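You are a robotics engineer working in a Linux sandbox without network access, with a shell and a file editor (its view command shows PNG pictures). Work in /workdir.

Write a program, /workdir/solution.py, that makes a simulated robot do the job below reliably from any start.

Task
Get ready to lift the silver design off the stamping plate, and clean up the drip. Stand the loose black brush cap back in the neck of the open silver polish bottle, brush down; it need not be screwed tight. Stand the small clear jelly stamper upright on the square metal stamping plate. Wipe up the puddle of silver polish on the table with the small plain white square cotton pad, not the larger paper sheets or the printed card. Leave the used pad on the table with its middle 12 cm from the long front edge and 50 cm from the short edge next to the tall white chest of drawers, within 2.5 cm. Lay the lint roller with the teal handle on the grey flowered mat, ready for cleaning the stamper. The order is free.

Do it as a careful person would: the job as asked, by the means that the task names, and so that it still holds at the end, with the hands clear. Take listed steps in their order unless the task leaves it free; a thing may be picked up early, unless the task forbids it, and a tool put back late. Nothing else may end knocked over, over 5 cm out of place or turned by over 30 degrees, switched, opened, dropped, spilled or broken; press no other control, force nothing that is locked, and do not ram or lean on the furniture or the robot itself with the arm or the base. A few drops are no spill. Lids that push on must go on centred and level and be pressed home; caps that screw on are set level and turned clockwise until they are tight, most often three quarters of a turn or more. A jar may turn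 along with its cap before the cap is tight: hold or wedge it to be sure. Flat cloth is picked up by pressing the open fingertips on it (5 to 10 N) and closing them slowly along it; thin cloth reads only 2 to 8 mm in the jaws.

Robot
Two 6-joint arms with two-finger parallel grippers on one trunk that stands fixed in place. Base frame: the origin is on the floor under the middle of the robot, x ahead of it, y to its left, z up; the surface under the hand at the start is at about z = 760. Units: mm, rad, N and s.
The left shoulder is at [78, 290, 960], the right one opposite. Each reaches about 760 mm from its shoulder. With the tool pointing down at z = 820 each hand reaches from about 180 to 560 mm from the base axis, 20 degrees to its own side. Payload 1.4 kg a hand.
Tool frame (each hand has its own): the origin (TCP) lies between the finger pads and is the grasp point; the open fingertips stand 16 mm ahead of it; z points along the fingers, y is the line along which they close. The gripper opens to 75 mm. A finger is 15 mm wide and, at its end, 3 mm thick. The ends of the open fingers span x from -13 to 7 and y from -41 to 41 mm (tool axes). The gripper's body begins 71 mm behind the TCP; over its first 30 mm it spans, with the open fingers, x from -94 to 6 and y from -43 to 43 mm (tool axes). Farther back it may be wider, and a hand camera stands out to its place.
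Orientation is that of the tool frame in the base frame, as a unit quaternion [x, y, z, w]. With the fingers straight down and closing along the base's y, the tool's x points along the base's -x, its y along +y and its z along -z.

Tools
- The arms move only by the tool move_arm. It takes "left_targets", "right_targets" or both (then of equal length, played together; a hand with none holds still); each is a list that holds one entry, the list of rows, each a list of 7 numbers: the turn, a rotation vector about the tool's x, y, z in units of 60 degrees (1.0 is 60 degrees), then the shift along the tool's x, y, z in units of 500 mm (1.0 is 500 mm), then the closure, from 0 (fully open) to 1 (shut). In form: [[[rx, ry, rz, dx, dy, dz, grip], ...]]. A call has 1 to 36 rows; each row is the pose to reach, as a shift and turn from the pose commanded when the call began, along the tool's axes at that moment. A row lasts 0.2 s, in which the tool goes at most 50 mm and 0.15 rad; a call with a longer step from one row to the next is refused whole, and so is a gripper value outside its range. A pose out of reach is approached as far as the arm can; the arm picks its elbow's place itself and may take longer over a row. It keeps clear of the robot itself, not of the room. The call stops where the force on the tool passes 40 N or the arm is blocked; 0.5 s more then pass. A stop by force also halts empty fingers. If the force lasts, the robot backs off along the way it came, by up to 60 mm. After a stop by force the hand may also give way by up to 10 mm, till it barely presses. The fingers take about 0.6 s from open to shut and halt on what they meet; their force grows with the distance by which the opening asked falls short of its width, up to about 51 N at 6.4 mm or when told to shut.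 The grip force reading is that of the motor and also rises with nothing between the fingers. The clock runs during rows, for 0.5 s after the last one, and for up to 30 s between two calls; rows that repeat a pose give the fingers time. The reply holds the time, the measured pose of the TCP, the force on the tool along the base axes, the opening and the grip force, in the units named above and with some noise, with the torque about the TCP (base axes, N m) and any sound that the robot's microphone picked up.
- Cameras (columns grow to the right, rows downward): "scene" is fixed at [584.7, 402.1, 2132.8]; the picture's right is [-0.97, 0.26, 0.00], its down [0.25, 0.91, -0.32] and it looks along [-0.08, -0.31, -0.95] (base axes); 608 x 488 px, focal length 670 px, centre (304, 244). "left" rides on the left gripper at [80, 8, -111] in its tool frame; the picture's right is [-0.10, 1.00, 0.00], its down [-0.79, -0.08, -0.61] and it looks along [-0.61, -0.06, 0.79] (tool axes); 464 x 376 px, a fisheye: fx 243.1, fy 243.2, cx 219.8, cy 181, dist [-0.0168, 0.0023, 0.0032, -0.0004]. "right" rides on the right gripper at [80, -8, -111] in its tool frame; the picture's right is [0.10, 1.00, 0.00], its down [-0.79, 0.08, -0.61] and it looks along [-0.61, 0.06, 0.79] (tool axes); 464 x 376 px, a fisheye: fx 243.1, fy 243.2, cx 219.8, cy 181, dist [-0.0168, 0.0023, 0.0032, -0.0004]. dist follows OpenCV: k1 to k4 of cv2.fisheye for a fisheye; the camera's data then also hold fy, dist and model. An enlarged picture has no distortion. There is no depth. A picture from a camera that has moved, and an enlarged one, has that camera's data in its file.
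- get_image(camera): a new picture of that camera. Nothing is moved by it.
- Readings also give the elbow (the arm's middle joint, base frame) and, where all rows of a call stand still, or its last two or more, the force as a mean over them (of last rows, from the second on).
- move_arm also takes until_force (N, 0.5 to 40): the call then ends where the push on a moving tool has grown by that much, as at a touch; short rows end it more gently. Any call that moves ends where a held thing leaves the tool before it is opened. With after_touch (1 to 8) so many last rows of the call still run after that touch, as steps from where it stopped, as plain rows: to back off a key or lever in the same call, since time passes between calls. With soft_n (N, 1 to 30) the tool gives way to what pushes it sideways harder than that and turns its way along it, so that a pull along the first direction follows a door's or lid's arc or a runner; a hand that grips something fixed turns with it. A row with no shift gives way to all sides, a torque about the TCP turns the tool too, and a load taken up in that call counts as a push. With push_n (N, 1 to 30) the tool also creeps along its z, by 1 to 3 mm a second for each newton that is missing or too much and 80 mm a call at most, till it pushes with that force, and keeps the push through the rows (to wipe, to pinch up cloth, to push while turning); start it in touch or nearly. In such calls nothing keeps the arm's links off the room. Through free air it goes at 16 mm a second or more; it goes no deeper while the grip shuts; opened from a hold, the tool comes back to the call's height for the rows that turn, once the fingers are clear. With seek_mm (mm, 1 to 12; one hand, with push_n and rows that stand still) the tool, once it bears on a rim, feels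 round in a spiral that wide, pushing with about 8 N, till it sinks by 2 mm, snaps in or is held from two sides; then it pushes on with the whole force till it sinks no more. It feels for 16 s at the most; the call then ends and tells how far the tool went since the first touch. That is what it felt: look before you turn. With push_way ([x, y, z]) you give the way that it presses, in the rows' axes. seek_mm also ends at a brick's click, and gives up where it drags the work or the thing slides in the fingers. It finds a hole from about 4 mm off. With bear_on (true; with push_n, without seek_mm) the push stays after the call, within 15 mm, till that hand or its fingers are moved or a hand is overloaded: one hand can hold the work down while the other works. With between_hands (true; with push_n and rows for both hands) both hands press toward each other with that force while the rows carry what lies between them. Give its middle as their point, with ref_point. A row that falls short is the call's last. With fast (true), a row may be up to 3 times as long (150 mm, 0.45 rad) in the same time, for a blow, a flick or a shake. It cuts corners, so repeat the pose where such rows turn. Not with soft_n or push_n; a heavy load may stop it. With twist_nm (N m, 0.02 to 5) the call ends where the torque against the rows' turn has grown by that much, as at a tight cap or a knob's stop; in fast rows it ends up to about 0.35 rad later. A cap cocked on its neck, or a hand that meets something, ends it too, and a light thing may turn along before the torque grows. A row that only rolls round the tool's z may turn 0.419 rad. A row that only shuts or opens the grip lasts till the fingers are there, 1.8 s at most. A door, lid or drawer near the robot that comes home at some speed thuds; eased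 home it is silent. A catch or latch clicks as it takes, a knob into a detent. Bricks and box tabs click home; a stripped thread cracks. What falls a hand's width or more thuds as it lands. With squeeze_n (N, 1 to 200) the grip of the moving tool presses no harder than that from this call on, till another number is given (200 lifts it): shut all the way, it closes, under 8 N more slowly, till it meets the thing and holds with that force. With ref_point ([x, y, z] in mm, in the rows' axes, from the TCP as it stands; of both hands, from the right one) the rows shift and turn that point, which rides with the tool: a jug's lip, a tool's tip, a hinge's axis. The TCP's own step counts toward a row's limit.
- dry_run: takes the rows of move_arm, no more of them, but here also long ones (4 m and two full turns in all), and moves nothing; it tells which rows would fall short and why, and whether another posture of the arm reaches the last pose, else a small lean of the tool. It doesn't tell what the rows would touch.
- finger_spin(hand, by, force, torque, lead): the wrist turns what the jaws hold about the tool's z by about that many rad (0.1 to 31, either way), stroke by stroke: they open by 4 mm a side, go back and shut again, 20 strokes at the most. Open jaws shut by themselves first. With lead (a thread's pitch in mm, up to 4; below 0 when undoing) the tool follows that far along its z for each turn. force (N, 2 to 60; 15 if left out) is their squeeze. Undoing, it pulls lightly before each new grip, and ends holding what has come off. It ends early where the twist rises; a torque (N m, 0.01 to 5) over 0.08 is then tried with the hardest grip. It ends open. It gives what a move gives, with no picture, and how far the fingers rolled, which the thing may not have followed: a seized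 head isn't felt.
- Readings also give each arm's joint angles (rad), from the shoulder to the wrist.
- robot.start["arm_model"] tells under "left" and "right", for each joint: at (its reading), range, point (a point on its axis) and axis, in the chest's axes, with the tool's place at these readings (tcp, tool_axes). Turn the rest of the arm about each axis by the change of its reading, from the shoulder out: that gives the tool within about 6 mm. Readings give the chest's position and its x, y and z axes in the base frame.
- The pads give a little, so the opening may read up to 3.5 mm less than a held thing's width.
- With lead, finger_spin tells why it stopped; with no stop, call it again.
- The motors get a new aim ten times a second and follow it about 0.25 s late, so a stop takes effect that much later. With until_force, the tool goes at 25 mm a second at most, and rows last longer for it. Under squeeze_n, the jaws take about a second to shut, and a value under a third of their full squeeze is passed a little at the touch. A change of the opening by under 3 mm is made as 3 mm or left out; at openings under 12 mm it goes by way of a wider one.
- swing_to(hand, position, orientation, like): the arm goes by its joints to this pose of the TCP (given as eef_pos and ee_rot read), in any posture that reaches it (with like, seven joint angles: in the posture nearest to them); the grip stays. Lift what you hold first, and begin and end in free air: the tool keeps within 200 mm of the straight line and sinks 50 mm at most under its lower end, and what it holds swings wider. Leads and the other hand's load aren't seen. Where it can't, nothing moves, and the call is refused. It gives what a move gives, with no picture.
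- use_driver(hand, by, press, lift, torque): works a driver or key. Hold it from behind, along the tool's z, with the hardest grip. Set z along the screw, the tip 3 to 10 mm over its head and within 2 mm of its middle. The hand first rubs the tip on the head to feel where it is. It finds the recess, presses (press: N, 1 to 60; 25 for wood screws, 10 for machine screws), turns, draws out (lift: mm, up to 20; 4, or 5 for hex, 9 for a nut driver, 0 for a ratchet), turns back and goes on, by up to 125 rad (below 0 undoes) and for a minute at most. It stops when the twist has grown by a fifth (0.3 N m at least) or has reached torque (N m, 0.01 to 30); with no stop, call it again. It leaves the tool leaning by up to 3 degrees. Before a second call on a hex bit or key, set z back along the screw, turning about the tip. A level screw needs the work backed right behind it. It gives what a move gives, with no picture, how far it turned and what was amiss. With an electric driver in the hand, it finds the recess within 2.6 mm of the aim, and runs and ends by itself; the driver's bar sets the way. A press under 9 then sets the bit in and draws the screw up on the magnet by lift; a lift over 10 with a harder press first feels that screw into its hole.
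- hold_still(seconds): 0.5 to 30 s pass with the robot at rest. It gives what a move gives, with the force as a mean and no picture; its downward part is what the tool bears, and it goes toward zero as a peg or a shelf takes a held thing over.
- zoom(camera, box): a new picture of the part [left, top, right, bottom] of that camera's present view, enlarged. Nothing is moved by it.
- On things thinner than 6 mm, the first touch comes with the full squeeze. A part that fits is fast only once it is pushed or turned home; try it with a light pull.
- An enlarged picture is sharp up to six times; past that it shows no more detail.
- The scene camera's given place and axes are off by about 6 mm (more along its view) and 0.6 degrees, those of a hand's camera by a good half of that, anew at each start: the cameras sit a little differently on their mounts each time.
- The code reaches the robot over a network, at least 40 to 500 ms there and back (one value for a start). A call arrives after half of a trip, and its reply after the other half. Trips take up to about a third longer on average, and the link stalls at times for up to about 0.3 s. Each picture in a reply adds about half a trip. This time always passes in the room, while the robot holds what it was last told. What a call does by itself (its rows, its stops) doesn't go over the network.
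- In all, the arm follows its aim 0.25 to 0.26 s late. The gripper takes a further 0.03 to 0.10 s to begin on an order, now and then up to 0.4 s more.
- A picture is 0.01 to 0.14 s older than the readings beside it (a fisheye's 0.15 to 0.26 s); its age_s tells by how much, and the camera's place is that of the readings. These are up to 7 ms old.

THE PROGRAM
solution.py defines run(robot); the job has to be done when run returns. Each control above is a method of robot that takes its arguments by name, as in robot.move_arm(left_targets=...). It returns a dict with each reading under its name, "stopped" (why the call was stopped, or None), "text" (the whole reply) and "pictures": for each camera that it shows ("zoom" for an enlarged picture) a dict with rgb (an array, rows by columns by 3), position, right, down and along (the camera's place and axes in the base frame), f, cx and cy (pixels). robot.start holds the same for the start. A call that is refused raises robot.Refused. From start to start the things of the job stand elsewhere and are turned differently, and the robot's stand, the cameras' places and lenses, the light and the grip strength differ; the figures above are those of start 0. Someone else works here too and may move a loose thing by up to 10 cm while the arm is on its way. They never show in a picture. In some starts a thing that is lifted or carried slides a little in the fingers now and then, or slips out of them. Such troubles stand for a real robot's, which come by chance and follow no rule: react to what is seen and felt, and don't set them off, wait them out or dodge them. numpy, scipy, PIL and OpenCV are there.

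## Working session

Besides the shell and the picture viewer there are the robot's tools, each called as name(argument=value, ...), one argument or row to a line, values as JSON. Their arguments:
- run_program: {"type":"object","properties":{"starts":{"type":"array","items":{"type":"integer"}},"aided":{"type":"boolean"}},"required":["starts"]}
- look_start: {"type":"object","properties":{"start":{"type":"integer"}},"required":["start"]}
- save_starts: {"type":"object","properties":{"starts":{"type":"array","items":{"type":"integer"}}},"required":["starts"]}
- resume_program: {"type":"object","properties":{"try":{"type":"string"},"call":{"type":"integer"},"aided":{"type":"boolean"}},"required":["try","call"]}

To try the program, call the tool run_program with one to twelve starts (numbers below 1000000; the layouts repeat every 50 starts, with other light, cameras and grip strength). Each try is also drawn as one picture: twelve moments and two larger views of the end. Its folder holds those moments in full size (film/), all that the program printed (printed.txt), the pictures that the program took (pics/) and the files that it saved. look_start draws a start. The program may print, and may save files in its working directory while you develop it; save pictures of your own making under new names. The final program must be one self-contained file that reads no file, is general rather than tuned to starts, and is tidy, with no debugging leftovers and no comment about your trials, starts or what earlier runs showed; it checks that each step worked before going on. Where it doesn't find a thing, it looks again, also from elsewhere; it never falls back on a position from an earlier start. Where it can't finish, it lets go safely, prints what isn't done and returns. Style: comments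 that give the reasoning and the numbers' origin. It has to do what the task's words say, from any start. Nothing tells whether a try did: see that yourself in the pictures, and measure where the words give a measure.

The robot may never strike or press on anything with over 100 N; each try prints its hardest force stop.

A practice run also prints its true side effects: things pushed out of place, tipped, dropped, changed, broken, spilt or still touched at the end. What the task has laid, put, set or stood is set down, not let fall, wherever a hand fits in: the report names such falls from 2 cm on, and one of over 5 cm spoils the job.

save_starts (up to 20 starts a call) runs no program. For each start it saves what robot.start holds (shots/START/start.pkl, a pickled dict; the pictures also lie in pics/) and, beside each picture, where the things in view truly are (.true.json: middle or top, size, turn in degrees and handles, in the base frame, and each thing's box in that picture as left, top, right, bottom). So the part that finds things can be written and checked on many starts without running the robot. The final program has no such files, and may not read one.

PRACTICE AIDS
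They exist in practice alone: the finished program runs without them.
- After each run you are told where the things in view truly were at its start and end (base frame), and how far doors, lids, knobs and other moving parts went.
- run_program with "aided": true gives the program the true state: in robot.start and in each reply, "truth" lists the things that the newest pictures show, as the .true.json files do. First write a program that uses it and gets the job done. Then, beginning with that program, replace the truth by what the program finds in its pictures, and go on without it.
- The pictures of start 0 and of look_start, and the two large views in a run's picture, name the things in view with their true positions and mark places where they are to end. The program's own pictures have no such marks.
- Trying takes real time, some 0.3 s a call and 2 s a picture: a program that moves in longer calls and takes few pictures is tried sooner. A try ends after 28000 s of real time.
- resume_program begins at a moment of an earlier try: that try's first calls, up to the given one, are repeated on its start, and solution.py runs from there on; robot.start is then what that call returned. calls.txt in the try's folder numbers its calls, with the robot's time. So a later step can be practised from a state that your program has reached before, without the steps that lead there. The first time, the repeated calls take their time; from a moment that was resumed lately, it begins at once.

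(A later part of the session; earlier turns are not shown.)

```bash
cd /workdir; python - <<'E'
import re
def sub(f,a,b):
    s=open(f).read();assert s.count(a)==1,(f,a,s.count(a));open(f,'w').write(s.replace(a,b))
s=open('src/c_arm.py').read()
i,j=s.index('    def settle('),s.index('    def rise(')
s=s[:i]+'''    def approach(self, p, R):
        self.glide(p, R=R)
        self.locate()

    def nudge(self, target, point=np.zeros(3)):
        """Takes a point of the tool (in its axes) to a place near by; returns how it is seen to miss.

        Only the base, the shoulder and the wrist's pitch move, which hardly turns the tool. The
        elbow's friction would swallow 2 degrees at each change of direction.
        """
        steps = np.eye(6)[[0, 1, 3]]
        p, R = self.true_pose(self.joints() + 1e-3 * np.vstack([np.zeros(6), steps]))
        places = p + R @ point
        change = 1e-3 * np.linalg.solve((places[1:] - places[0]).T, target - places[0]) @ steps
        self.play(self.rows([self.feasible(self.inverse(*self.aim)[0] + change)], 2.5))
        self.locate()
        p, R = self.pose()
        return p + R @ point - target

    def settle(self, p, within, tries=3):
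        """Nudges the hand to a place, till it is seen within so many mm of it, level and in height."""
        for _ in range(tries):
            miss = self.nudge(p)
            if np.linalg.norm(miss[:2]) < within[0] and abs(miss[2]) < within[1]:
                return
        if np.linalg.norm(miss) > 7:
            raise Trouble(f"the {self.side} hand does not get to where it is sent")

'''+s[j:]
open('src/c_arm.py','w').write(s)
g='src/g_errand.py'
sub(g,'''        for height, reach in ((30, 12), (10, 3)):
            self.x = sight(arm, self.SHAPE, self.x, reach)
            self.base = frame(self.x)
            arm.settle(*self.over(height), 5)
        arm.settle(*self.over(0), 1.2)
        (p, R), (aimed, axes) = arm.pose(), compose(self.base, self.grip)
        self.regrip((p - aimed) @ axes * [1, 0, 1], rotvec(axes.T @ R)[1])  # closing centres it in y
        self.holding = True
        arm.jaws(0, squeeze_n=self.SQUEEZE)
        self.check_hold()
''','''        for height, reach in ((35, 12), (16, 3)):
            self.x = sight(arm, self.SHAPE, self.x, reach)
            self.base = frame(self.x)
            arm.approach(*self.over(height))
        arm.settle(self.over(7)[0], (2, 4))
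        arm.settle(self.over(0)[0], (3, 1.2))
        self.holding = True
        arm.jaws(0, squeeze_n=self.SQUEEZE)
        self.check_hold()
        arm.locate()
        (p, R), (aimed, axes) = arm.pose(), compose(self.base, self.grip)
        self.regrip((p - aimed) @ axes * [1, 0, 1], rotvec(axes.T @ R)[1])  # closing centres it in y
''')
sub(g,'''        self.arm.settle(*self.over(10))
        self.look_at_grip()
        self.arm.settle(*self.over(-2), 2.5, 2)
''','''        self.arm.approach(*self.over(12))
        self.look_at_grip()
        self.arm.settle(self.over(6)[0], (3, 4))
        self.arm.settle(self.over(-2)[0], (6, 3), 2)
''')
sub(g,"The fingertips' corner comes 24 mm from the cap's mouth and 2.5 mm over the mat.","The fingertips' corner comes 24 mm from the cap's mouth and 3.5 mm over the mat.")
sub(g,"drop = (6.5 - 11","drop = (5.5 - 11")
s=open(g).read()
i=s.index('    def steer(')
s=s[:i]+'''    def steer(self, s, place, height):
        """Moves a point of the cap's axis to a height over the bottle's rim; returns how it misses."""
        return self.arm.nudge(at_height(place, NECK_Z + height), self.point(s))

    def sight_bottle(self):
        """The neck shows between the fingers while the cap hangs upright a little beyond it.

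        Cap and neck are seen in one picture, so that the camera's own errors drop out.
        """
        arm, place = self.arm, self.survey[BOTTLE]
        self.away = unit(place - arm.camera().C[:2])
        R = arm.pose()[1]
        R = spin(np.cross(R @ (self.point(1) - self.point(0)), -UP)) @ R
        arm.approach(at_height(place + 9 * self.away, NECK_Z + 20) - R @ self.point(BRUSH_END), R)
        view = self.look_at_grip(np.concatenate(NECK.lines(place, arm.camera().C)))
        self.bottle, score = NECK.fit(view, place, 4)
        if score < NECK.least_close:
            raise Trouble("the open bottle is not where it was")

    def feed(self, s):
        """Lowers the brush's end, or the cap's mouth, past the rim. Either has about 1.4 mm of play.

        Where it comes to rest on the rim, it is tried a little nearer and farther, since the
        camera tells that worst.
        """
        for shift in (0, 1.2, -1.2):
            place = self.bottle + shift * self.away
            self.steer(s, place, 14)
            self.look_at_grip()
            for height in (11, 8.5, 6.5, 5, 4, 3, 3, 3, 3):
                miss = self.steer(s, place, min(height, self.where(s)[2] - NECK_Z))
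                if np.linalg.norm(miss[:2]) < 0.5 and height <= 6.5:
                    break
            for _ in range(2):
                if self.steer(s, place, -6.5)[2] < 3.5:
                    break
            self.look_at_grip()
            if self.where(s)[2] < NECK_Z - 3:
                return True
            self.steer(s, place, 24)
        return False

    def deliver(self):
        self.sight_bottle()
        if not self.feed(BRUSH_END):
            raise Trouble("the brush does not find the bottle's neck")
        try:
            if not self.feed(CAP_LENGTH):
                self.steer(CAP_LENGTH, self.bottle, -3)
        finally:
            self.let_go()  # whatever happens, the neck now holds the cap
'''
open(g,'w').write(s)
h='src/h_job.py'
sub(h,"arm.settle(*self.over(height), 4)\n","arm.approach(*self.over(height))\n")
sub(h,'''        raise Trouble("the pad does not follow the fingers")''','''        if np.linalg.norm(stop - self.x[:2]) > within + 5:
            raise Trouble("the pad does not follow the fingers")''')
sub(h,"stops + [(*self.pad_goal, 5)]","stops + [(*self.pad_goal, 6)]")
sub(h,"[(*self.pad_goal, 5)]))","[(*self.pad_goal, 6)]))")
sub(h,"self.pad_goal) < 8","self.pad_goal) < 11")
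sub(h,'''        """Either no polish is left, or the last pass took up no more, since the pad is soaked."""
        left = sum(map(len, self.survey.puddles()))
        return left == 0 or (self.puddle is not None and left > 0.85 * self.puddle and left < 600)''','''        """The pad holds about nine tenths of the puddle; a few drops remain however often it passes."""
        return self.wipes > 0 and sum(map(len, self.survey.puddles())) < 300''')
sub(h,"        self.puddle = sum(map(len, puddles))\n","        self.wipes += 1\n")
sub(h,"        self.survey = self.bottle = self.pad_goal = self.puddle = None\n","        self.survey = self.bottle = self.pad_goal = None\n        self.wipes = 0\n")
d='devrun.py'
sub(d,'''lambda r,a,p,R,*x:log(f'  settle x{(ST["r"].n-ST["n0"])//3} z {p[2]:.0f}',a.pose()[0]-p,f'{np.degrees(np.linalg.norm(M.rotvec(a.pose()[1]@R.T))):.1f}deg'),settle_before)''','''lambda r,a,p,*x:log(f'  settle x{(ST["r"].n-ST["n0"])//3} z {p[2]:.0f}',a.pose()[0]-p),settle_before)
wrap(M.Arm,'approach',lambda r,a,p,R:log(f'  approach z {p[2]:.0f}',a.pose()[0]-p,f'{np.degrees(np.linalg.norm(M.rotvec(a.pose()[1]@R.T))):.1f}deg'))''')
E
printf "import sys; sys.path.insert(0,'/workdir')\nfrom devrun import run\n" > solution.py; grep -n "TRIES" devrun.py exp9.py src/*.py; python -c "
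import dev;dev.load()"
```

```text
exp9.py:5:        Job.TRIES=2;return devrun.run(robot)
src/h_job.py:98:    TRIES = 4
src/h_job.py:271:            if name is None or tries[name] >= self.TRIES:
```

```bash
cd /workdir; sed -i 's/^M.print=/M.Job.TRIES=2\nM.print=/' devrun.py; tail -8 devrun.py | cut -c1-150
```

```text
wrap(M.Job,'find_pad_goal',goal_after)
M.Job.TRIES=2
M.print=lambda *a:(log(*a),print(*a))
def run(robot):
    robot=ST['r']=dev.Rec(robot);t=time.time()
    try: M.run(robot)
    except Exception: log(traceback.format_exc());print(traceback.format_exc()[-900:])
    print('calls',robot.n,'time',robot.last.get('time'),f'real {time.time()-t:.0f}s','goal err',ST.get('goal'))
```

run_program(
  starts=[1,3,5,8],
  aided=true,
)

```text
start 1: the program ran to its end; ended at 558 s after 434 calls; force stops 0; side effects: none; picture: runs/040_start1/film.png
truly, at the start (base frame, mm): polish brush cap middle [591.0, 35.0, 770.0], turned 32.0 degrees; silver stamping polish middle [506.0, 38.0, 785.0], turned 76.0 degrees; jelly stamper middle [612.0, 233.0, 784.0], turned 47.0 degrees; penguin stamping plate middle [589.0, 62.0, 762.0], turned 126.0 degrees; cotton pad middle [350.0, -100.0, 761.0], its own corners [[319.0, -77.0, 761.0], [327.0, -131.0, 761.0], [381.0, -123.0, 761.0], [373.0, -69.0, 761.0]], 100% lying open; table front strip top [305.0, 50.0, 760.0], turned -90.0 degrees; lint roller middle [381.0, 378.0, 783.0], turned -129.0 degrees; flowered work mat middle [598.0, 50.0, 761.0], turned -90.0 degrees; practice nail on the grey stand middle [483.0, 165.0, 778.0], turned -78.0 degrees; sticky roll middle [349.0, 338.0, 783.0], turned to -0.0 degrees (shut 0.0, open 360.0); practice nail on the white stand middle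 [490.0, 220.0, 778.0], turned -95.0 degrees; polish brush cap middle [505.0, -205.0, 798.0], turned -115.0 degrees; blue stamping polish middle [505.0, -205.0, 783.0], turned -115.0 degrees; practice nail on the pink stand middle [500.0, 305.0, 777.0], turned -86.0 degrees; practice nail on the black stand middle [550.0, 225.0, 778.0], turned -104.0 degrees; polish brush cap middle [515.0, -265.0, 798.0], turned -101.0 degrees
truly, at the end (base frame, mm): polish brush cap middle [506.0, 35.0, 804.0], turned -27.0 degrees; silver stamping polish middle [506.0, 35.0, 785.0], turned 71.0 degrees; jelly stamper middle [591.0, 62.0, 785.0], turned 10.0 degrees; penguin stamping plate middle [589.0, 62.0, 762.0], turned 126.0 degrees; cotton pad middle [306.0, -212.0, 761.0], its own corners [[277.0, -187.0, 761.0], [281.0, -242.0, 761.0], [335.0, -238.0, 761.0], [331.0, -183.0, 761.0]], 100% lying open; table front strip top [305.0, 50.0, 760.0], turned -90.0 degrees; lint roller middle [578.0, 150.0, 784.0], turned -150.0 degrees; flowered work mat middle [598.0, 50.0, 761.0], turned -90.0 degrees
truly, parts that move: sticky roll turns from 0 (shut) to 360 (open) degrees: -0 at the start, -3.9 to 0.4 on the way, -3.1 at the end; jelly stamper head slides from 0 (shut) to 4 (open) mm: -0 at the start, -0 to -0 on the way, -0 at the end; mixer cup slides from 0 (shut) to 3 (open) mm: -0 at the start, -0 to -0 on the way, -0 at the end
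All steps are done.
calls 434 time None real 520s goal err [ 2.4 -9.9]

start 3: the program ran to its end; ended at 610 s after 422 calls; force stops 0; side effects: none; picture: runs/040_start3/film.png
truly, at the start (base frame, mm): polish brush cap middle [641.0, 85.0, 770.0], turned 32.0 degrees; silver stamping polish middle [569.0, 130.0, 785.0], turned 146.0 degrees; jelly stamper middle [620.0, 202.0, 784.0], turned 95.0 degrees; penguin stamping plate middle [639.0, 112.0, 762.0], turned 126.0 degrees; cotton pad middle [400.0, -50.0, 761.0], its own corners [[369.0, -27.0, 761.0], [377.0, -81.0, 761.0], [431.0, -73.0, 761.0], [423.0, -19.0, 761.0]], 100% lying open; table front strip top [355.0, 100.0, 760.0], turned -90.0 degrees; lint roller middle [293.0, 361.0, 783.0], turned -61.0 degrees; flowered work mat middle [648.0, 100.0, 761.0], turned -90.0 degrees; sticky roll middle [317.0, 316.0, 783.0], turned to -0.0 degrees (shut 0.0, open 360.0); practice nail on the grey stand middle [533.0, 215.0, 778.0], turned -78.0 degrees; practice nail on the white stand middle [540.0, 270.0, 778.0], turned -95.0 degrees; practice nail on the pink stand middle [550.0, 355.0, 777.0], turned -86.0 degrees; polish brush cap middle [555.0, -155.0, 798.0], turned -115.0 degrees; jelly stamper head middle [620.0, 202.0, 813.0], slid to -0.0 (shut 0.0, open 4.0); practice nail on the yellow stand middle [555.0, 415.0, 777.0], turned -68.0 degrees; practice nail on the black stand middle [600.0, 275.0, 778.0], turned -104.0 degrees
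truly, at the end (base frame, mm): polish brush cap middle [650.0, 90.0, 770.0], turned 34.0 degrees; silver stamping polish middle [569.0, 130.0, 785.0], turned 146.0 degrees; jelly stamper middle [620.0, 202.0, 784.0], turned 95.0 degrees; penguin stamping plate middle [640.0, 111.0, 762.0], turned 126.0 degrees; cotton pad middle [360.0, -154.0, 761.0], its own corners [[329.0, -132.0, 761.0], [337.0, -186.0, 761.0], [391.0, -177.0, 761.0], [381.0, -123.0, 761.0]], 100% lying open; table front strip top [355.0, 100.0, 760.0], turned -90.0 degrees; lint roller middle [572.0, 13.0, 784.0], turned -68.0 degrees; flowered work mat middle [648.0, 100.0, 761.0], turned -90.0 degrees
truly, parts that move: sticky roll turns from 0 (shut) to 360 (open) degrees: -0 at the start, -0 to 8.4 on the way, 8.4 at the end; jelly stamper head slides from 0 (shut) to 4 (open) mm: -0 at the start, -0 to -0 on the way, -0 at the end
Could not stand the brush cap in the bottle this time: the open bottle is not where it was
Could not stand the brush cap in the bottle this time: the open bottle is not where it was
Could not stand the stamper on the plate this time: the stamper is not where it was
Could not stand the stamper on the plate this time: the stamper is not where it was
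Could not wipe up the puddle this time: the left arm was stopped: out of reach
Could not wipe up the puddle this time: neither arm can slide the pad along its way
Not done: stand the brush cap in the bottle; stand the stamper on the plate; wipe up the puddle
calls 422 time None real 515s goal err [ 1.7 -6.9]

start 5: the program ran to its end; ended at 709 s after 585 calls; force stops 0; side effects: none; picture: runs/040_start5/film.png
truly, at the start (base frame, mm): polish brush cap middle [591.0, 85.0, 770.0], turned 32.0 degrees; silver stamping polish middle [540.0, 19.0, 785.0], turned 115.0 degrees; jelly stamper middle [675.0, 239.0, 784.0], turned -40.0 degrees; penguin stamping plate middle [589.0, 112.0, 762.0], turned 126.0 degrees; cotton pad middle [350.0, -50.0, 761.0], its own corners [[319.0, -27.0, 761.0], [327.0, -81.0, 761.0], [381.0, -73.0, 761.0], [373.0, -19.0, 761.0]], 100% lying open; table front strip top [305.0, 100.0, 760.0], turned -90.0 degrees; lint roller middle [316.0, 223.0, 783.0], turned -168.0 degrees; flowered work mat middle [598.0, 100.0, 761.0], turned -90.0 degrees; sticky roll middle [265.0, 212.0, 783.0], turned to -0.0 degrees (shut 0.0, open 360.0); practice nail on the grey stand middle [483.0, 215.0, 778.0], turned -78.0 degrees; practice nail on the white stand middle [490.0, 270.0, 778.0], turned -95.0 degrees; polish brush cap middle [505.0, -155.0, 798.0], turned -115.0 degrees; practice nail on the pink stand middle [500.0, 355.0, 777.0], turned -86.0 degrees; practice nail on the black stand middle [550.0, 275.0, 778.0], turned -104.0 degrees; blue stamping polish middle [505.0, -155.0, 783.0], turned -115.0 degrees; polish brush cap middle [515.0, -215.0, 798.0], turned -101.0 degrees
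truly, at the end (base frame, mm): polish brush cap middle [555.0, 19.0, 809.0], turned -87.0 degrees; silver stamping polish middle [553.0, 17.0, 785.0], turned 117.0 degrees; jelly stamper middle [588.0, 113.0, 785.0], turned -55.0 degrees; penguin stamping plate middle [589.0, 112.0, 762.0], turned 127.0 degrees; cotton pad middle [310.0, -152.0, 761.0], its own corners [[279.0, -128.0, 761.0], [287.0, -183.0, 761.0], [341.0, -175.0, 761.0], [334.0, -121.0, 761.0]], 100% lying open; table front strip top [305.0, 100.0, 760.0], turned -90.0 degrees; lint roller middle [511.0, 72.0, 784.0], turned -90.0 degrees; flowered work mat middle [598.0, 100.0, 761.0], turned -90.0 degrees; practice nail on the yellow stand middle [505.0, 415.0, 777.0], turned -68.0 degrees
truly, parts that move: sticky roll turns from 0 (shut) to 360 (open) degrees: -0 at the start, -0 to 56.4 on the way, 56.4 at the end; jelly stamper head slides from 0 (shut) to 4 (open) mm: -0 at the start, -0 to -0 on the way, -0 at the end; dispenser lid turns from 0 (shut) to 125 (open) degrees: 0 at the start, 0 to 0 on the way, 0 at the end; dryer fan turns from 0 (shut) to 360 (open) degrees: 0 at the start, 0 to 0 on the way, 0 at the end; mixer power key slides from 0 (shut) to 2 (open) mm: -0 at the start, -0 to -0 on the way, -0 at the end; mixer cup slides from 0 (shut) to 3 (open) mm: -0 at the start, -0 to -0 on the way, -0 at the end
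Could not stand the brush cap in the bottle this time: the open bottle is nowhere to be seen
Not done: stand the brush cap in the bottle
calls 585 time None real 674s goal err [ 2.2 -1.3]

start 8: the program ran to its end; ended at 726 s after 512 calls; force stops 0; side effects: none; picture: runs/040_start8/film.png
truly, at the start (base frame, mm): polish brush cap middle [541.0, -15.0, 770.0], turned 32.0 degrees; silver stamping polish middle [482.0, 77.0, 785.0], turned -80.0 degrees; jelly stamper middle [651.0, 59.0, 784.0], turned 85.0 degrees; penguin stamping plate middle [539.0, 12.0, 762.0], turned 126.0 degrees; cotton pad middle [300.0, -150.0, 761.0], its own corners [[269.0, -127.0, 761.0], [277.0, -181.0, 761.0], [331.0, -173.0, 761.0], [323.0, -119.0, 761.0]], 100% lying open; table front strip top [255.0, 0.0, 760.0], turned -90.0 degrees; lint roller middle [268.0, 289.0, 783.0], turned 38.0 degrees; flowered work mat middle [548.0, 0.0, 761.0], turned -90.0 degrees; practice nail on the grey stand middle [433.0, 115.0, 778.0], turned -78.0 degrees; practice nail on the white stand middle [440.0, 170.0, 778.0], turned -95.0 degrees; polish brush cap middle [455.0, -255.0, 798.0], turned -115.0 degrees; sticky roll middle [308.0, 321.0, 783.0], turned to -0.0 degrees (shut 0.0, open 360.0); blue stamping polish middle [455.0, -255.0, 783.0], turned -115.0 degrees; practice nail on the pink stand middle [450.0, 255.0, 777.0], turned -86.0 degrees; practice nail on the black stand middle [500.0, 175.0, 778.0], turned -104.0 degrees; polish brush cap middle [465.0, -315.0, 798.0], turned -101.0 degrees
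truly, at the end (base frame, mm): polish brush cap middle [555.0, -14.0, 770.0], turned 59.0 degrees; silver stamping polish middle [482.0, 77.0, 785.0], turned -80.0 degrees; jelly stamper middle [531.0, 7.0, 785.0], turned 23.0 degrees; penguin stamping plate middle [539.0, 13.0, 762.0], turned 126.0 degrees; cotton pad middle [246.0, -269.0, 761.0], its own corners [[210.0, -255.0, 761.0], [232.0, -305.0, 761.0], [282.0, -283.0, 761.0], [260.0, -233.0, 761.0]], 100% lying open; table front strip top [255.0, 0.0, 760.0], turned -90.0 degrees; lint roller middle [448.0, -29.0, 784.0], turned -83.0 degrees; flowered work mat middle [548.0, 0.0, 761.0], turned -90.0 degrees; polish brush cap middle [470.0, -380.0, 798.0], turned -59.0 degrees; polish brush cap middle [465.0, -315.0, 798.0], turned -101.0 degrees; gel polish bottle middle [470.0, -380.0, 783.0], turned -59.0 degrees; clean-up brush middle [465.0, 423.0, 764.0], turned 3.0 degrees; white stamping polish middle [465.0, -315.0, 783.0], turned -101.0 degrees; polish brush cap middle [455.0, -255.0, 798.0], turned -115.0 degrees; dotting tool middle [462.0, 381.0, 764.0], turned -4.0 degrees; practice nail on the yellow stand middle [455.0, 315.0, 777.0], turned -68.0 degrees
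truly, parts that move: sticky roll turns from 0 (shut) to 360 (open) degrees: -0 at the start, -1.3 to -0 on the way, -0.9 at the end; jelly stamper head slides from 0 (shut) to 4 (open) mm: -0 at the start, -0 to -0 on the way, -0 at the end; mixer power key slides from 0 (shut) to 2 (open) mm: -0 at the start, -0 to -0 on the way, -0 at the end; mixer cup slides from 0 (shut) to 3 (open) mm: -0 at the start, -0 to -0 on the way, -0 at the end
Could not stand the brush cap in the bottle this time: the open bottle is not where it was
Could not stand the brush cap in the bottle this time: the open bottle is not where it was
Not done: stand the brush cap in the bottle; leave the pad at its place
calls 512 time None real 604s goal err [  1.  -14.7]
```

```bash
cd /workdir; for s in 1 5; do echo == $s; cut -c1-200 runs/040_start$s/log.txt | grep -v SURVEY; done
```

```text
== 1
[58] ERRAND the brush cap right cost 1.0 lean at place 56 grip [-11.3  -0.5 781.4] goal [ 593.9 -361.8   57.2] 153
[62]    fit the brush cap moved [ 0.2 -0.2] [0.] score 0.59 reach 12 camz 897
[65]   approach z 816 [-0.5 -0.2  4.2] 0.4deg
[66]    fit the brush cap moved [ 0.  -0.1] [0.] score 0.57 reach 3 camz 862
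[69]   approach z 797 [-1.9 -1.2 -2.8] 0.2deg
[72]   settle x1 z 788 [ 0.1 -0.  -0.6]
[81]   settle x3 z 781 [0.5 0.1 0.2]
[82]   jaws 0 15.1
[88]   travelled, height 27 w 15.1
[89]    grip slip [ 0.3 -0.  -0.4] -0.3 q 0.82 w 15.1
[92]   approach z 884 [-1.7  2.3  5.6] 0.5deg
[93]    grip slip [ 0.3 -0.1 -0.4] 0.0 q 0.82 w 15.1
[93]    fit the bottle's neck moved [-0.5 -0.1] [] score 0.61 reach 4 camz 1018
[96]   steer s 61 h 14 miss [ 5.  -4.4  1.4] tilt 1.2 | mid est [  5.2  -3.8 854.4] true [  5.  -4. 854.] tilt 1 bottle [506.0, 38.0, 785.0]
[97]    grip slip [ 0.2 -0.  -0.2] -0.1 q 0.87 w 15.1
[100]   steer s 61 h 11 miss [ 1.7 -1.1  2. ] tilt 1.5 | mid est [  1.9  -0.3 852. ] true [  2.  -1. 851.] tilt 2 bottle [506.0, 38.0, 785.0]
[103]   steer s 61 h 8 miss [-0.3 -0.4 -0.1] tilt 2.1 | mid est [  0.1   0.7 847.4] true [  0.   0. 846.] tilt 2 bottle [506.0, 38.0, 785.0]
[106]   steer s 61 h 6 miss [-0.8 -0.1 -2.2] tilt 2.1 | mid est [ -0.4   0.9 843.2] true [  0.   1. 842.] tilt 2 bottle [506.0, 38.0, 785.0]
[109]   steer s 61 h 4 miss [-0.4  0.7 -1.2] tilt 2.2 | mid est [  0.1   1.8 842. ] true [  0.   1. 841.] tilt 2 bottle [506.0, 38.0, 785.0]
[112]   steer s 61 h 3 miss [-0.4  0.9 -0. ] tilt 2.2 | mid est [  0.    1.9 842. ] true [  0.   2. 841.] tilt 2 bottle [506.0, 38.0, 785.0]
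[115]   steer s 61 h 3 miss [-0.1  1.5 -1.4] tilt 1.9 | mid est [  0.3   2.4 840.5] true [  0.   2. 840.] tilt 2 bottle [506.0, 38.0, 785.0]
[118]   steer s 61 h 2 miss [-1.2 -0.  -0.3] tilt 2.3 | mid est [ -0.6   1.1 840.2] true [  0.   1. 839.] tilt 2 bottle [506.0, 38.0, 785.0]
[121]   steer s 61 h 1 miss [-0.7  0.6  0.7] tilt 2.2 | mid est [ -0.2   1.7 840.9] true [  0.   1. 840.] tilt 2 bottle [506.0, 38.0, 785.0]
[124]   steer s 61 h 2 miss [-0.   1.6  0.1] tilt 1.9 | mid est [  0.4   2.5 841. ] true [  1.   2. 840.] tilt 2 bottle [506.0, 38.0, 785.0]
[127]   steer s 61 h -6 miss [-0.8  0.2  1.9] tilt 2.3 | mid est [ -0.3   1.3 834.4] true [  0.   1. 833.] tilt 2 bottle [506.0, 38.0, 785.0]
[128]    grip slip [0. 0. 0.] 0.1 q 0.80 w 15.1
[128]  feed 61.0 True
[131]   steer s 32 h 14 miss [ 0.   0.8 -0.6] tilt 2.4 | mid est [  0.    0.8 823.4] true [  0.   0. 822.] tilt 2 bottle [506.0, 38.0, 785.0]
[132]    grip slip [0. 0. 0.] 0.0 q 0.71 w 15.1
[135]   steer s 32 h 11 miss [-1.  -1.  -3.1] tilt 3.3 | mid est [ -1.   -0.9 817.9] true [ -1.  -1. 817.] tilt 3 bottle [506.0, 38.0, 785.0]
[138]   steer s 32 h 8 miss [-0.1 -0.  -0.5] tilt 2.9 | mid est [ -0.1   0.  817.4] true [  0.   0. 816.] tilt 3 bottle [506.0, 38.0, 785.0]
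[141]   steer s 32 h 6 miss [-0.  -0.2  0.8] tilt 2.9 | mid est [  0.   -0.1 817.3] true [  0.  -1. 816.] tilt 3 bottle [506.0, 38.0, 785.0]
[144]   steer s 32 h -6 miss [1.6 1.4 7.4] tilt 2.0 | mid est [  1.6   1.5 810.9] true [  2.   1. 810.] tilt 2 bottle [506.0, 38.0, 785.0]
[147]   steer s 32 h -6 miss [2.7 0.6 7.6] tilt 2.5 | mid est [  2.7   0.7 811.1] true [  2.   1. 810.] tilt 2 bottle [507.0, 37.0, 785.0]
[148]    grip slip [ 0.1  0.  -0.2] 0.0 q 0.69 w 15.1
[151]   steer s 32 h 24 miss [ -1.5  -5.3 -21.3] tilt 5.0 | mid est [ -1.5  -5.2 812.7] true [  0.  -3. 812.] tilt 5 bottle [505.0, 35.0, 786.0]
[154]   steer s 32 h 14 miss [-2.4 -2.4 -5.2] tilt 4.3 | mid est [ -1.3  -3.  818.8] true [ -1.  -2. 818.] tilt 4 bottle [506.0, 36.0, 785.0]
[155]    grip slip [-0.1 -0.   0.2] -0.1 q 0.78 w 15.1
[158]   steer s 32 h 9 miss [0.2 0.9 0.7] tilt 2.6 | mid est [  1.2   0.3 819.4] true [  1.   3. 818.] tilt 3 bottle [506.0, 35.0, 785.0]
[161]   steer s 32 h 8 miss [-0.5  0.   1.2] tilt 3.0 | mid est [  0.5  -0.6 819.7] true [  1.   2. 819.] tilt 3 bottle [506.0, 35.0, 785.0]
[164]   steer s 32 h 6 miss [-0.   0.7  3.5] tilt 2.7 | mid est [  1.    0.1 820. ] true [  1.   2. 819.] tilt 3 bottle [506.0, 35.0, 785.0]
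[167]   steer s 32 h 5 miss [0.9 1.8 5.2] tilt 2.2 | mid est [  1.9   1.2 820.2] true [  2.   3. 819.] tilt 2 bottle [506.0, 36.0, 785.0]
[170]   steer s 32 h 4 miss [0.6 1.2 4.8] tilt 2.5 | mid est [  1.6   0.6 818.8] true [  2.   2. 818.] tilt 2 bottle [506.0, 36.0, 785.0]
[173]   steer s 32 h 3 miss [ 0.4  0.8 -0.3] tilt 2.8 | mid est [  1.4   0.2 812.7] true [  2.   2. 812.] tilt 3 bottle [506.0, 36.0, 785.0]
[176]   steer s 32 h 3 miss [ 0.  -0.3 -1.9] tilt 2.9 | mid est [  1.   -0.9 810.7] true [  1.   2. 810.] tilt 3 bottle [506.0, 35.0, 785.0]
[179]   steer s 32 h -6 miss [0.3 0.1 7.3] tilt 2.7 | mid est [  1.4  -0.5 810.8] true [  1.   2. 810.] tilt 3 bottle [506.0, 35.0, 785.0]
[182]   steer s 32 h -6 miss [1.6 0.4 7.6] tilt 2.8 | mid est [  2.6  -0.2 811.1] true [  2.   2. 810.] tilt 3 bottle [507.0, 35.0, 785.0]
[183]    grip slip [-0.   0.1 -0. ] 0.1 q 0.77 w 15.1
[186]   steer s 32 h 24 miss [ -1.1  -3.  -22.5] tilt 4.3 | mid est [ -0.   -3.6 811.5] true [ -1.  -1. 811.] tilt 4 bottle [507.0, 35.0, 785.0]
[189]   steer s 32 h 14 miss [-1.  -5.  -4.7] tilt 4.5 | mid est [ -2.   -4.2 819.3] true [ -1.   1. 818.] tilt 4 bottle [505.0, 32.0, 785.0]
[190]    grip slip [-0.  -0.1 -0. ] -0.1 q 0.88 w 15.1
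[193]   steer s 32 h 9 miss [ 0.2 -2.   0.7] tilt 3.4 | mid est [ -0.8  -1.3 820. ] true [  0.   3. 819.] tilt 3 bottle [505.0, 33.0, 785.0]
[196]   steer s 32 h 8 miss [0.7 1.  2.6] tilt 2.3 | mid est [ -0.2   1.8 821.1] true [  0.   3. 820.] tilt 2 bottle [506.0, 36.0, 785.0]
[199]   steer s 32 h 6 miss [-0.   1.4  3.4] tilt 2.4 | mid est [ -1.    2.1 819.9] true [  0.   3. 819.] tilt 2 bottle [505.0, 37.0, 785.0]
[202]   steer s 32 h 5 miss [1.3 3.5 6.6] tilt 2.0 | mid est [  0.3   4.2 821.6] true [  1.   3. 821.] tilt 2 bottle [506.0, 39.0, 785.0]
[205]   steer s 32 h 4 miss [-0.2  1.5  1.7] tilt 3.0 | mid est [ -1.2   2.3 815.7] true [ -1.   1. 815.] tilt 3 bottle [506.0, 39.0, 785.0]
[208]   steer s 32 h 3 miss [-0.9  0.6  0.9] tilt 3.4 | mid est [ -1.9   1.3 813.9] true [ -2.   0. 813.] tilt 3 bottle [506.0, 39.0, 785.0]
[211]   steer s 32 h 3 miss [-1.   0.4 -0.5] tilt 3.4 | mid est [ -1.9   1.2 812.5] true [ -2.   0. 812.] tilt 3 bottle [506.0, 39.0, 785.0]
[214]   steer s 32 h 3 miss [-0.9  0.5 -0.5] tilt 3.3 | mid est [ -1.8   1.3 812. ] true [ -2.   0. 811.] tilt 3 bottle [506.0, 39.0, 785.0]
[217]   steer s 32 h 2 miss [-0.6  0.7 -0.1] tilt 3.3 | mid est [ -1.6   1.4 811.9] true [ -1.   0. 811.] tilt 3 bottle [506.0, 39.0, 785.0]
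[220]   steer s 32 h -6 miss [2.4 2.3 7.8] tilt 2.6 | mid est [  1.4   3.  811.3] true [  1.   0. 810.] tilt 2 bottle [507.0, 40.0, 785.0]
[223]   steer s 32 h -6 miss [ 1.3 -0.4  1.7] tilt 3.6 | mid est [  0.3   0.4 805.2] true [  1.   1. 804.] tilt 3 bottle [506.0, 37.0, 785.0]
[224]    grip slip [ 0. -0.  0.] 0.1 q 0.93 w 15.1
[224]  feed 32.0 True
[225]   jaws 28.0 28.3
[245] ERRAND the stamper left cost 0.5 lean at place 35 grip [  0.   0. 801.] goal [  -9.1   11.7 -760. ] -38
[249]    fit the stamper moved [0.6 0.4] [] score 0.44 reach 12 camz 916
[252]   approach z 836 [-2.4 -1.7  5.3] 0.8deg
[253]    fit the stamper moved [0.2 0. ] [] score 0.48 reach 3 camz 884
[256]   approach z 817 [-2.2  1.8 -2.9] 0.5deg
[259]   settle x1 z 808 [ 1.4  1.3 -0.8]
[265]   settle x2 z 801 [0.8 1.4 0.2]
[266]   jaws 0 31.6
[272]   travelled, height 14 w 31.6
[273]    grip slip [ 0.8 -0.3 -1.6] 2.0 q 0.23 w 31.6
[274]    fit the plate moved [-0.8  0.4] [-0.4] score 0.36 reach 6 camz 856
[277]   approach z 809 [0.8 1.1 2.1] 1.7deg
[278]    grip slip [-0.1  0.1 -0.1] 0.4 q 0.31 w 31.6
[281]   settle x1 z 803 [-0.2  1.6  0.8]
[284]   settle x1 z 795 [2.5 0.2 2.9]
[285]   jaws 50.0 49.8
[304] ERRAND the lint roller left cost 2.2 lean at place 35 grip [-42.   0. 783.] goal [ -22.6  102.  -760. ] -150
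[307]    no locate at [393.5 408.6 852.8]
[308]    fit the lint roller moved [-1.7  5.2] [0.2] score 0.55 reach 12 camz 897
[311]    no locate at [405.1 418.6 823.9]
[311]   approach z 818 [3.7 0.1 5.9] 0.5deg
[312]    fit the lint roller moved [0.  0.1] [0.1] score 0.42 reach 3 camz 866
[315]    no locate at [406.  420.5 798.7]
[315]   approach z 799 [ 0.2  0.3 -0.3] 0.5deg
[318]    no locate at [406.7 421.5 790.9]
[318]   settle x1 z 790 [-0.5  0.8  0.9]
[321]    no locate at [406.7 420.2 781.6]
[324]    no locate at [406.8 420.6 781.6]
[327]    no locate at [406.8 420.6 781.6]
[327]   settle x3 z 783 [-0.4 -0.1 -1.4]
[328]   jaws 0 17.9
[330]    no locate at [406.7 420.7 781.6]
[334]   travelled, height 78 w 17.9
[335]    grip slip [0. 0. 0.] 0.0 q 0.14 w 17.9
[338]   approach z 795 [-3.1 -0.5  8.4] 0.3deg
[339]    grip slip [0. 0. 0.] 0.0 q 0.17 w 17.9
[342]   settle x1 z 789 [ 1.  -0.6  0.5]
[348]   settle x2 z 781 [ 4.2 -1.6  0.9]
[349]   jaws 44.0 43.7
[369]   edge [ 379.1 -250.   760. ] [-1.  0.  0.] (array([ 183.5, -248. ,  760. ]), array([-1.,  0.,  0.]))
[375]   edge [ 217.5 -500.1  760. ] [-0. -1.  0.] (array([ 216.7, -706.1,  760. ]), array([ 0., -1.,  0.]))
[376] PAD GOAL error [ 2.4 -9.9]
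[376] PADSLIDE right cost 0.0 [[ 351.8  -17.4    7. ]
 [ 353.    89.6   15. ]
 [ 303.7 -206.5    6. ]]
[381]    fit the cotton pad moved [0.2 0.2] [0.] score 1.20 reach 12 camz 945
[384]   approach z 800 [ 2.  -0.1  3. ] 0.6deg
[385]    fit the cotton pad moved [0.1 0.2] [0.] score 0.93 reach 6 camz 908
[388]   approach z 782 [-0.9 -1.   0.6] 0.6deg
[389]   pressed [-1.  -1.   2.5]
[393]    fit the cotton pad moved [-0.3 -0.5] [-0.3] score 0.71 reach 10 camz 886
[393]   slid, pad off [ 0.7 -4.8] hand off pad [-0.6 -0.5  2.7] F [-2.1, -3.7, 3.9]
[396]    no locate at [351.5  88.4 779.8]
[397]    fit the cotton pad moved [-0.2 -0.8] [2.] score 0.44 reach 10 camz 886
[397]   slid, pad off [-1.  -1.5] hand off pad [-0.5  0.2  2.3] F [-3.1, -5.5, 3.4]
[402]    fit the cotton pad moved [1.1 3.6] [-2.9] score 0.71 reach 10 camz 890
[406]    fit the cotton pad moved [ 0.3 -0.2] [-0.3] score 0.74 reach 10 camz 888
[406]   slid, pad off [ 4.5 -1.5] hand off pad [-1.9 -3.2  4. ] F [3.3, 3.6, 6.0]
[408]   jaws 32 32.2
[413]    fit the cotton pad moved [4.3 7. ] [-3.5] score 0.23 reach 5 camz 889
[413]    fit the cotton pad moved [-1.6 -0.6] [-2.3] score 0.75 reach 10 camz 909
[413]   clings False lift [-6.8 -2.8 20. ]
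[434] All steps are done.
== 5
[58] ERRAND the brush cap left cost 0.9 lean at place 58 grip [-10.7   0.5 781.6] goal [-178.9 -841.2   57.2] 81
[62]    fit the brush cap moved [-0.6  0.6] [-0.7] score 0.50 reach 12 camz 902
[65]   approach z 817 [ 0.1 -0.3  5.3] 1.1deg
[66]    fit the brush cap moved [0.3 0. ] [-1.1] score 0.56 reach 3 camz 867
[69]   approach z 798 [-3.4  1.  -5. ] 1.7deg
[75]   settle x2 z 789 [-0.  -0.6 -0.5]
[81]   settle x2 z 782 [-0.8  0.2  0.1]
[82]   jaws 0 15.2
[88]   travelled, height 57 w 15.2
[89]    grip slip [-0.5 -0.   0.3] 0.0 q 0.77 w 15.2
[92]   approach z 884 [0.8 3.5 6.2] 0.6deg
[93]    grip slip [-0.3  0.   0.4] 0.0 q 0.67 w 15.2
[93]    fit the bottle's neck moved [-0.4  0.2] [] score 0.57 reach 4 camz 1010
[96]   steer s 61 h 14 miss [ 0.1 -5.3 -0.1] tilt 2.0 | mid est [  1.1  -5.6 852.9] true [  1.  -5. 854.] tilt 2 bottle [540.0, 19.0, 785.0]
[97]    grip slip [ 0.2  0.  -0.2] 0.1 q 0.80 w 15.2
[100]   steer s 61 h 11 miss [-0.2 -2.  -0.1] tilt 2.7 | mid est [  1.1  -2.4 849.9] true [  1.  -2. 851.] tilt 2 bottle [540.0, 19.0, 785.0]
[103]   steer s 61 h 8 miss [0.9 0.3 2.4] tilt 2.9 | mid est [  2.4  -0.1 849.8] true [  2.   0. 851.] tilt 3 bottle [540.0, 19.0, 785.0]
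[106]   steer s 61 h 6 miss [0.7 0.5 2. ] tilt 3.1 | mid est [  2.3  -0.  847.4] true [  2.   0. 848.] tilt 3 bottle [540.0, 19.0, 785.0]
[109]   steer s 61 h 5 miss [-0.9  0.9 -3.1] tilt 3.8 | mid est [  1.    0.4 840.9] true [  1.   0. 842.] tilt 4 bottle [540.0, 19.0, 785.0]
[112]   steer s 61 h 2 miss [0.  0.8 0. ] tilt 3.5 | mid est [  1.8   0.3 840.9] true [  2.   0. 842.] tilt 3 bottle [540.0, 19.0, 785.0]
[115]   steer s 61 h 2 miss [-0.   0.8 -0.2] tilt 3.5 | mid est [  1.7   0.3 840.7] true [  2.   0. 842.] tilt 3 bottle [540.0, 19.0, 785.0]
[118]   steer s 61 h 2 miss [-0.3  1.  -1.5] tilt 3.4 | mid est [  1.5   0.5 839.2] true [  1.   0. 840.] tilt 3 bottle [540.0, 19.0, 785.0]
[121]   steer s 61 h 0 miss [ 0.8  0.7 -0. ] tilt 3.1 | mid est [  2.4   0.2 839.2] true [  2.   0. 840.] tilt 3 bottle [540.0, 19.0, 785.0]
[124]   steer s 61 h 0 miss [-0.1  0.8  1. ] tilt 3.2 | mid est [  1.6   0.3 840.1] true [  1.   0. 841.] tilt 3 bottle [540.0, 19.0, 785.0]
[127]   steer s 61 h -6 miss [0.5 0.6 1.7] tilt 3.4 | mid est [  2.3   0.1 834.2] true [  2.   0. 835.] tilt 3 bottle [540.0, 19.0, 785.0]
[128]    grip slip [ 0.1 -0.1  0.1] 0.0 q 0.85 w 15.2
[128]  feed 61.0 True
[131]   steer s 32 h 14 miss [ 2.7 -0.3  2.3] tilt 3.0 | mid est [  2.8  -0.4 826.3] true [  3.   0. 827.] tilt 3 bottle [540.0, 19.0, 785.0]
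[132]    grip slip [ 0. -0.  0.] 0.1 q 0.78 w 15.2
[135]   steer s 32 h 11 miss [-1.4  0.5 -4.3] tilt 4.8 | mid est [ -1.2   0.4 816.7] true [  0.   0. 818.] tilt 5 bottle [539.0, 19.0, 785.0]
[138]   steer s 32 h 7 miss [-0.   0.  -0.1] tilt 4.3 | mid est [  0.1  -0.  816.6] true [  1.   0. 817.] tilt 4 bottle [539.0, 19.0, 785.0]
[141]   steer s 32 h 6 miss [-0.1 -0.   0. ] tilt 4.3 | mid est [  0.   -0.1 816.5] true [  1.   0. 817.] tilt 4 bottle [539.0, 19.0, 785.0]
[144]   steer s 32 h -6 miss [-0.2 -0.7  5.3] tilt 4.2 | mid est [ -0.1  -0.7 808.8] true [  1.  -1. 810.] tilt 4 bottle [539.0, 19.0, 785.0]
[147]   steer s 32 h -6 miss [ 0.4 -1.9  5.6] tilt 4.0 | mid est [  0.5  -1.9 809.1] true [  0.  -1. 810.] tilt 4 bottle [540.0, 18.0, 785.0]
[148]    grip slip [-0.  0. -0.] -0.1 q 0.82 w 15.2
[151]   steer s 32 h 24 miss [ -5.3  -0.1 -24.2] tilt 6.2 | mid est [ -5.1  -0.2 809.8] true [ -2.   0. 811.] tilt 6 bottle [537.0, 19.0, 786.0]
[154]   steer s 32 h 14 miss [-0.8  0.6  0.8] tilt 4.5 | mid est [ -0.5  -0.6 824.8] true [  1.  -1. 826.] tilt 4 bottle [538.0, 19.0, 785.0]
[155]    grip slip [0. 0. 0.] 0.0 q 0.78 w 15.2
[158]   steer s 32 h 11 miss [-0.3  0.4  4.1] tilt 4.3 | mid est [ -0.   -0.8 825.1] true [  2.  -1. 826.] tilt 4 bottle [538.0, 19.0, 785.0]
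[161]   steer s 32 h 8 miss [ 2.7 -0.3  7.9] tilt 3.1 | mid est [  2.9  -1.5 826.4] true [  4.  -2. 827.] tilt 3 bottle [539.0, 19.0, 785.0]
[164]   steer s 32 h 6 miss [ 2.2 -0.2  4.8] tilt 3.2 | mid est [  2.4  -1.4 821.3] true [  3.   0. 822.] tilt 3 bottle [539.0, 18.0, 785.0]
[167]   steer s 32 h 5 miss [0.1 0.3 0.7] tilt 3.8 | mid est [  0.4  -0.9 815.7] true [  2.  -1. 816.] tilt 4 bottle [538.0, 19.0, 785.0]
[170]   steer s 32 h -6 miss [-0.2 -0.3  5.5] tilt 4.1 | mid est [  0.1  -1.5 809. ] true [  2.   0. 810.] tilt 4 bottle [538.0, 18.0, 785.0]
[173]   steer s 32 h -6 miss [ 0.  -1.1  5.6] tilt 3.9 | mid est [  0.3  -2.3 809.1] true [  2.  -1. 810.] tilt 4 bottle [538.0, 18.0, 785.0]
[174]    grip slip [ 0.3  0.1 -0.4] -0.1 q 0.80 w 15.2
[177]   steer s 32 h 24 miss [ -5.3   1.  -24.6] tilt 5.9 | mid est [ -4.9  -0.2 809.4] true [ -2.   1. 810.] tilt 6 bottle [537.0, 18.0, 786.0]
[180]   steer s 32 h 14 miss [-1.8 -0.9 -5.1] tilt 5.1 | mid est [ -1.9   0.3 818.9] true [  1.   0. 819.] tilt 5 bottle [537.0, 19.0, 785.0]
[181]    grip slip [ 0.1 -0.  -0.2] 0.1 q 0.87 w 15.2
[184]   steer s 32 h 9 miss [-1.2 -0.7  0.2] tilt 4.9 | mid est [ -1.3   0.4 819.3] true [  1.   0. 819.] tilt 5 bottle [537.0, 19.0, 785.0]
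[187]   steer s 32 h 8 miss [ 0.1 -1.   0.5] tilt 4.2 | mid est [  0.    0.2 819. ] true [  3.   0. 819.] tilt 4 bottle [537.0, 19.0, 785.0]
[190]   steer s 32 h 6 miss [ 0.2 -0.8  2.6] tilt 4.1 | mid est [  0.1   0.4 819.1] true [  3.   0. 819.] tilt 4 bottle [537.0, 19.0, 785.0]
[193]   steer s 32 h 5 miss [2.  0.4 5.2] tilt 3.8 | mid est [  1.9   1.6 820.2] true [  4.   1. 820.] tilt 4 bottle [538.0, 19.0, 785.0]
[196]   steer s 32 h 4 miss [0.7 1.1 5.3] tilt 4.1 | mid est [  0.6   2.2 819.3] true [  2.   2. 819.] tilt 4 bottle [538.0, 19.0, 785.0]
[199]   steer s 32 h 3 miss [1.3 1.  3.2] tilt 3.9 | mid est [  1.2   2.1 816.2] true [  3.   2. 816.] tilt 4 bottle [538.0, 19.0, 785.0]
[202]   steer s 32 h 3 miss [2.5 0.7 1.3] tilt 3.5 | mid est [  2.4   1.8 814.3] true [  3.   1. 814.] tilt 3 bottle [539.0, 19.0, 785.0]
[205]   steer s 32 h 3 miss [ 0.4  1.1 -1.6] tilt 4.3 | mid est [  0.3   2.3 811.4] true [  2.   2. 811.] tilt 4 bottle [538.0, 19.0, 785.0]
[208]   steer s 32 h 1 miss [ 0.   1.1 -1.4] tilt 4.4 | mid est [ -0.    2.3 810. ] true [  2.   2. 810.] tilt 4 bottle [538.0, 19.0, 785.0]
[211]   steer s 32 h -6 miss [0.3 0.5 6.5] tilt 3.8 | mid est [  0.3   1.7 810. ] true [  2.   1. 810.] tilt 4 bottle [538.0, 19.0, 785.0]
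[214]   steer s 32 h -6 miss [ 0.9 -1.2  6.4] tilt 3.8 | mid est [  0.8   0.  809.9] true [  3.   1. 810.] tilt 4 bottle [538.0, 18.0, 785.0]
[215]    grip slip [0. 0. 0.] -0.1 q 0.88 w 15.2
[218]   steer s 32 h 24 miss [ -4.5  -0.1 -23. ] tilt 6.0 | mid est [ -4.5   1.1 811. ] true [ -1.   1. 811.] tilt 6 bottle [536.0, 19.0, 786.0]
[218]  feed 32.0 False
[221]   steer s 32 h -3 miss [0.3 0.7 3.8] tilt 4.2 | mid est [  0.4   0.7 810.8] true [  2.   0. 811.] tilt 4 bottle [538.0, 19.0, 785.0]
[222]   jaws 28.0 28.5
[276]    no locate at [ 312.6 -278.2  960.1]
[287] Could not stand the brush cap in the bottle this time: the open bottle is nowhere to be seen
[306] ERRAND the stamper left cost 0.5 lean at place 35 grip [  0.   0. 801.] goal [  -8.7   12.1 -760. ] -15
[310]    fit the stamper moved [ 0.2 -0.8] [] score 0.40 reach 12 camz 913
[313]   approach z 836 [0.1 0.3 2.6] 0.6deg
[314]    fit the stamper moved [0.  0.2] [] score 0.47 reach 3 camz 879
[317]   approach z 817 [-0.6  0.3 -0.8] 0.8deg
[326]   settle x3 z 808 [-1.5  0.4 -3.1]
[335]   settle x3 z 801 [-0.2  0.2 -3.7]
[336]   jaws 0 31.6
[342]   travelled, height 9 w 31.6
[343]    grip slip [-1.9 -0.   1.1] 0.0 q 0.26 w 31.6
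[344]    fit the plate moved [-0.9  1. ] [-0.2] score 0.32 reach 6 camz 850
[347]   approach z 809 [1.8 0.5 1.7] 0.9deg
[348]    grip slip [-0.1  0.   0.2] 0.0 q 0.32 w 31.6
[354]   settle x2 z 803 [1.8 0.2 3. ]
[357]   settle x1 z 795 [1.  0.3 2.3]
[358]   jaws 50.0 50.3
[380] ERRAND the lint roller left cost 0.8 lean at place 10 grip [-28.   0. 783.] goal [ -86.6  -25.5 -760. ] -90
[383]    no locate at [331.  236.9 852.2]
[384]    fit the lint roller moved [-3.9  0. ] [-0.4] score 0.70 reach 12 camz 967
[387]   approach z 818 [7.3 0.8 3.1] 0.6deg
[388]    fit the lint roller moved [4.6 0.7] [0.] score 0.67 reach 3 camz 935
[391]   approach z 799 [ 1.   0.6 -0.2] 0.6deg
[394]   settle x1 z 790 [ 0.6 -0.1 -1.1]
[397]   settle x1 z 783 [-1.7  0.8 -0.2]
[398]   jaws 0 16.0
[404]   travelled, height 40 w 16.0
[405]    grip slip [ 0.5 -0.2 -0.9] -1.6 q 0.39 w 16.0
[408]   approach z 794 [-1.3  3.3  2.3] 1.4deg
[409]    grip slip [ 0.3  0.1 -0.1] -0.4 q 0.48 w 16.0
[415]   settle x2 z 788 [ 2.3 -1.2  0.5]
[421]   settle x2 z 780 [ 0.6 -1.6  3.3]
[422]   jaws 44.0 44.1
[445]   edge [ 381.3 -250.   760. ] [-1.  0.  0.] (array([ 183.1, -290. ,  760. ]), array([-1.,  0.,  0.]))
[451]   edge [ 216.5 -500.3  760. ] [-0. -1.  0.] (array([ 215.4, -646.1,  760. ]), array([-0., -1.,  0.]))
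[452] PAD GOAL error [ 2.2 -1.3]
[452] PADSLIDE left cost 0.1 [[ 352.3   33.     7. ]
 [ 352.7  145.    15. ]
 [ 304.2 -146.8    6. ]]
[457]    fit the cotton pad moved [-0.2  0.4] [-0.4] score 0.97 reach 12 camz 940
[460]   approach z 800 [ 2.2 -3.3  8.8] 0.5deg
[461]    fit the cotton pad moved [ 0.  -0.3] [0.4] score 0.79 reach 6 camz 911
[464]   approach z 782 [-2.  -0.2  1.8] 0.5deg
[465]   pressed [-2.2 -0.5  5.7]
[469]    fit the cotton pad moved [-1.1 -2.8] [-0.7] score 0.62 reach 10 camz 891
[472]    no locate at [353.   35.3 784.6]
[473]    fit the cotton pad moved [0.2 0. ] [0.3] score 0.60 reach 10 camz 891
[473]   slid, pad off [1.9 0. ] hand off pad [-1.2  2.3  7.1] F [2.4, -4.6, 6.4]
[476]    no locate at [344.2 140.8 782.3]
[477]    fit the cotton pad moved [-1.2 -0.8] [0.3] score 0.45 reach 10 camz 891
[477]   slid, pad off [-8.5 -7.2] hand off pad [0.  3.1 4.8] F [2.9, -4.6, 5.3]
[481]    no locate at [ 316.  -109.8  782.8]
[482]    fit the cotton pad moved [0.3 1.9] [0.3] score 0.37 reach 10 camz 885
[485]    no locate at [ 306.4 -148.2  783.1]
[486]    fit the cotton pad moved [0.3 0.9] [0.3] score 0.46 reach 10 camz 885
[486]   slid, pad off [ 2.9 -1.6] hand off pad [-0.6  0.2  5.6] F [-0.5, 3.4, 3.5]
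[488]   jaws 32 32.4
[493]    no locate at [ 306.7 -146.7  813.4]
[494]    fit the cotton pad moved [-6.3 -3.8] [-0.6] score 0.29 reach 5 camz 887
[494]    fit the cotton pad moved [-0.6  1.7] [-1.3] score 0.54 reach 10 camz 916
[494]   clings False lift [-0.9  0.4 28.9]
[518] PADSLIDE left cost 0.1 [[ 344.1   92.6    7. ]
 [ 357.4  182.2   15. ]
 [ 304.2 -146.8    6. ]]
[522]    no locate at [ 305.8 -139.   829.9]
[523]    fit the cotton pad moved [-2.2  1.1] [-0.4] score 0.83 reach 12 camz 932
[526]    no locate at [ 308.1 -145.3  805.5]
[526]   approach z 800 [ 2.  -0.2  6. ] 1.6deg
[527]    fit the cotton pad moved [-0.9 -1.2] [-0.6] score 0.58 reach 6 camz 908
[530]    no locate at [ 306.8 -148.9  785.1]
[530]   approach z 782 [ 1.6 -2.7  3.6] 0.8deg
[531]   pressed [ 1.9 -3.1  5. ]
[535]    no locate at [352.4  58.7 784.1]
[536]    fit the cotton pad moved [ 0.8 -4.1] [1.3] score 0.42 reach 10 camz 891
[539]    no locate at [349.2  92.6 783.6]
[540]    fit the cotton pad moved [0.  0.8] [0.7] score 0.50 reach 10 camz 890
[540]   slid, pad off [ 4.  -0.2] hand off pad [1.1 0.2 6.1] F [2.8, -4.7, 6.2]
[544]    fit the cotton pad moved [-0.8 -0.3] [0.3] score 0.52 reach 10 camz 891
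[544]   slid, pad off [-13.7  -0.4] hand off pad [1.9 0.5 4.5] F [2.8, -4.5, 6.5]
[548]    no locate at [ 320.1 -115.1  782.5]
[549]    fit the cotton pad moved [0.8 3. ] [-1.6] score 0.56 reach 10 camz 885
[552]    no locate at [ 308.8 -151.8  782.7]
[553]    fit the cotton pad moved [ 0.5 -0.2] [0.] score 0.58 reach 10 camz 885
[553]   slid, pad off [ 4.1 -2.8] hand off pad [ 0.6 -2.3  5.2] F [-1.2, 5.3, 3.3]
[555]   jaws 32 32.0
[560]    no locate at [ 310.3 -151.2  811.9]
[561]    fit the cotton pad moved [-5.1 -3.5] [0.] score 0.35 reach 5 camz 887
[561]    fit the cotton pad moved [0.8 1.7] [-1.] score 0.58 reach 10 camz 914
[561]   clings False lift [ 0.6 -1.  26.6]
[585] Not done: stand the brush cap in the bottle
```

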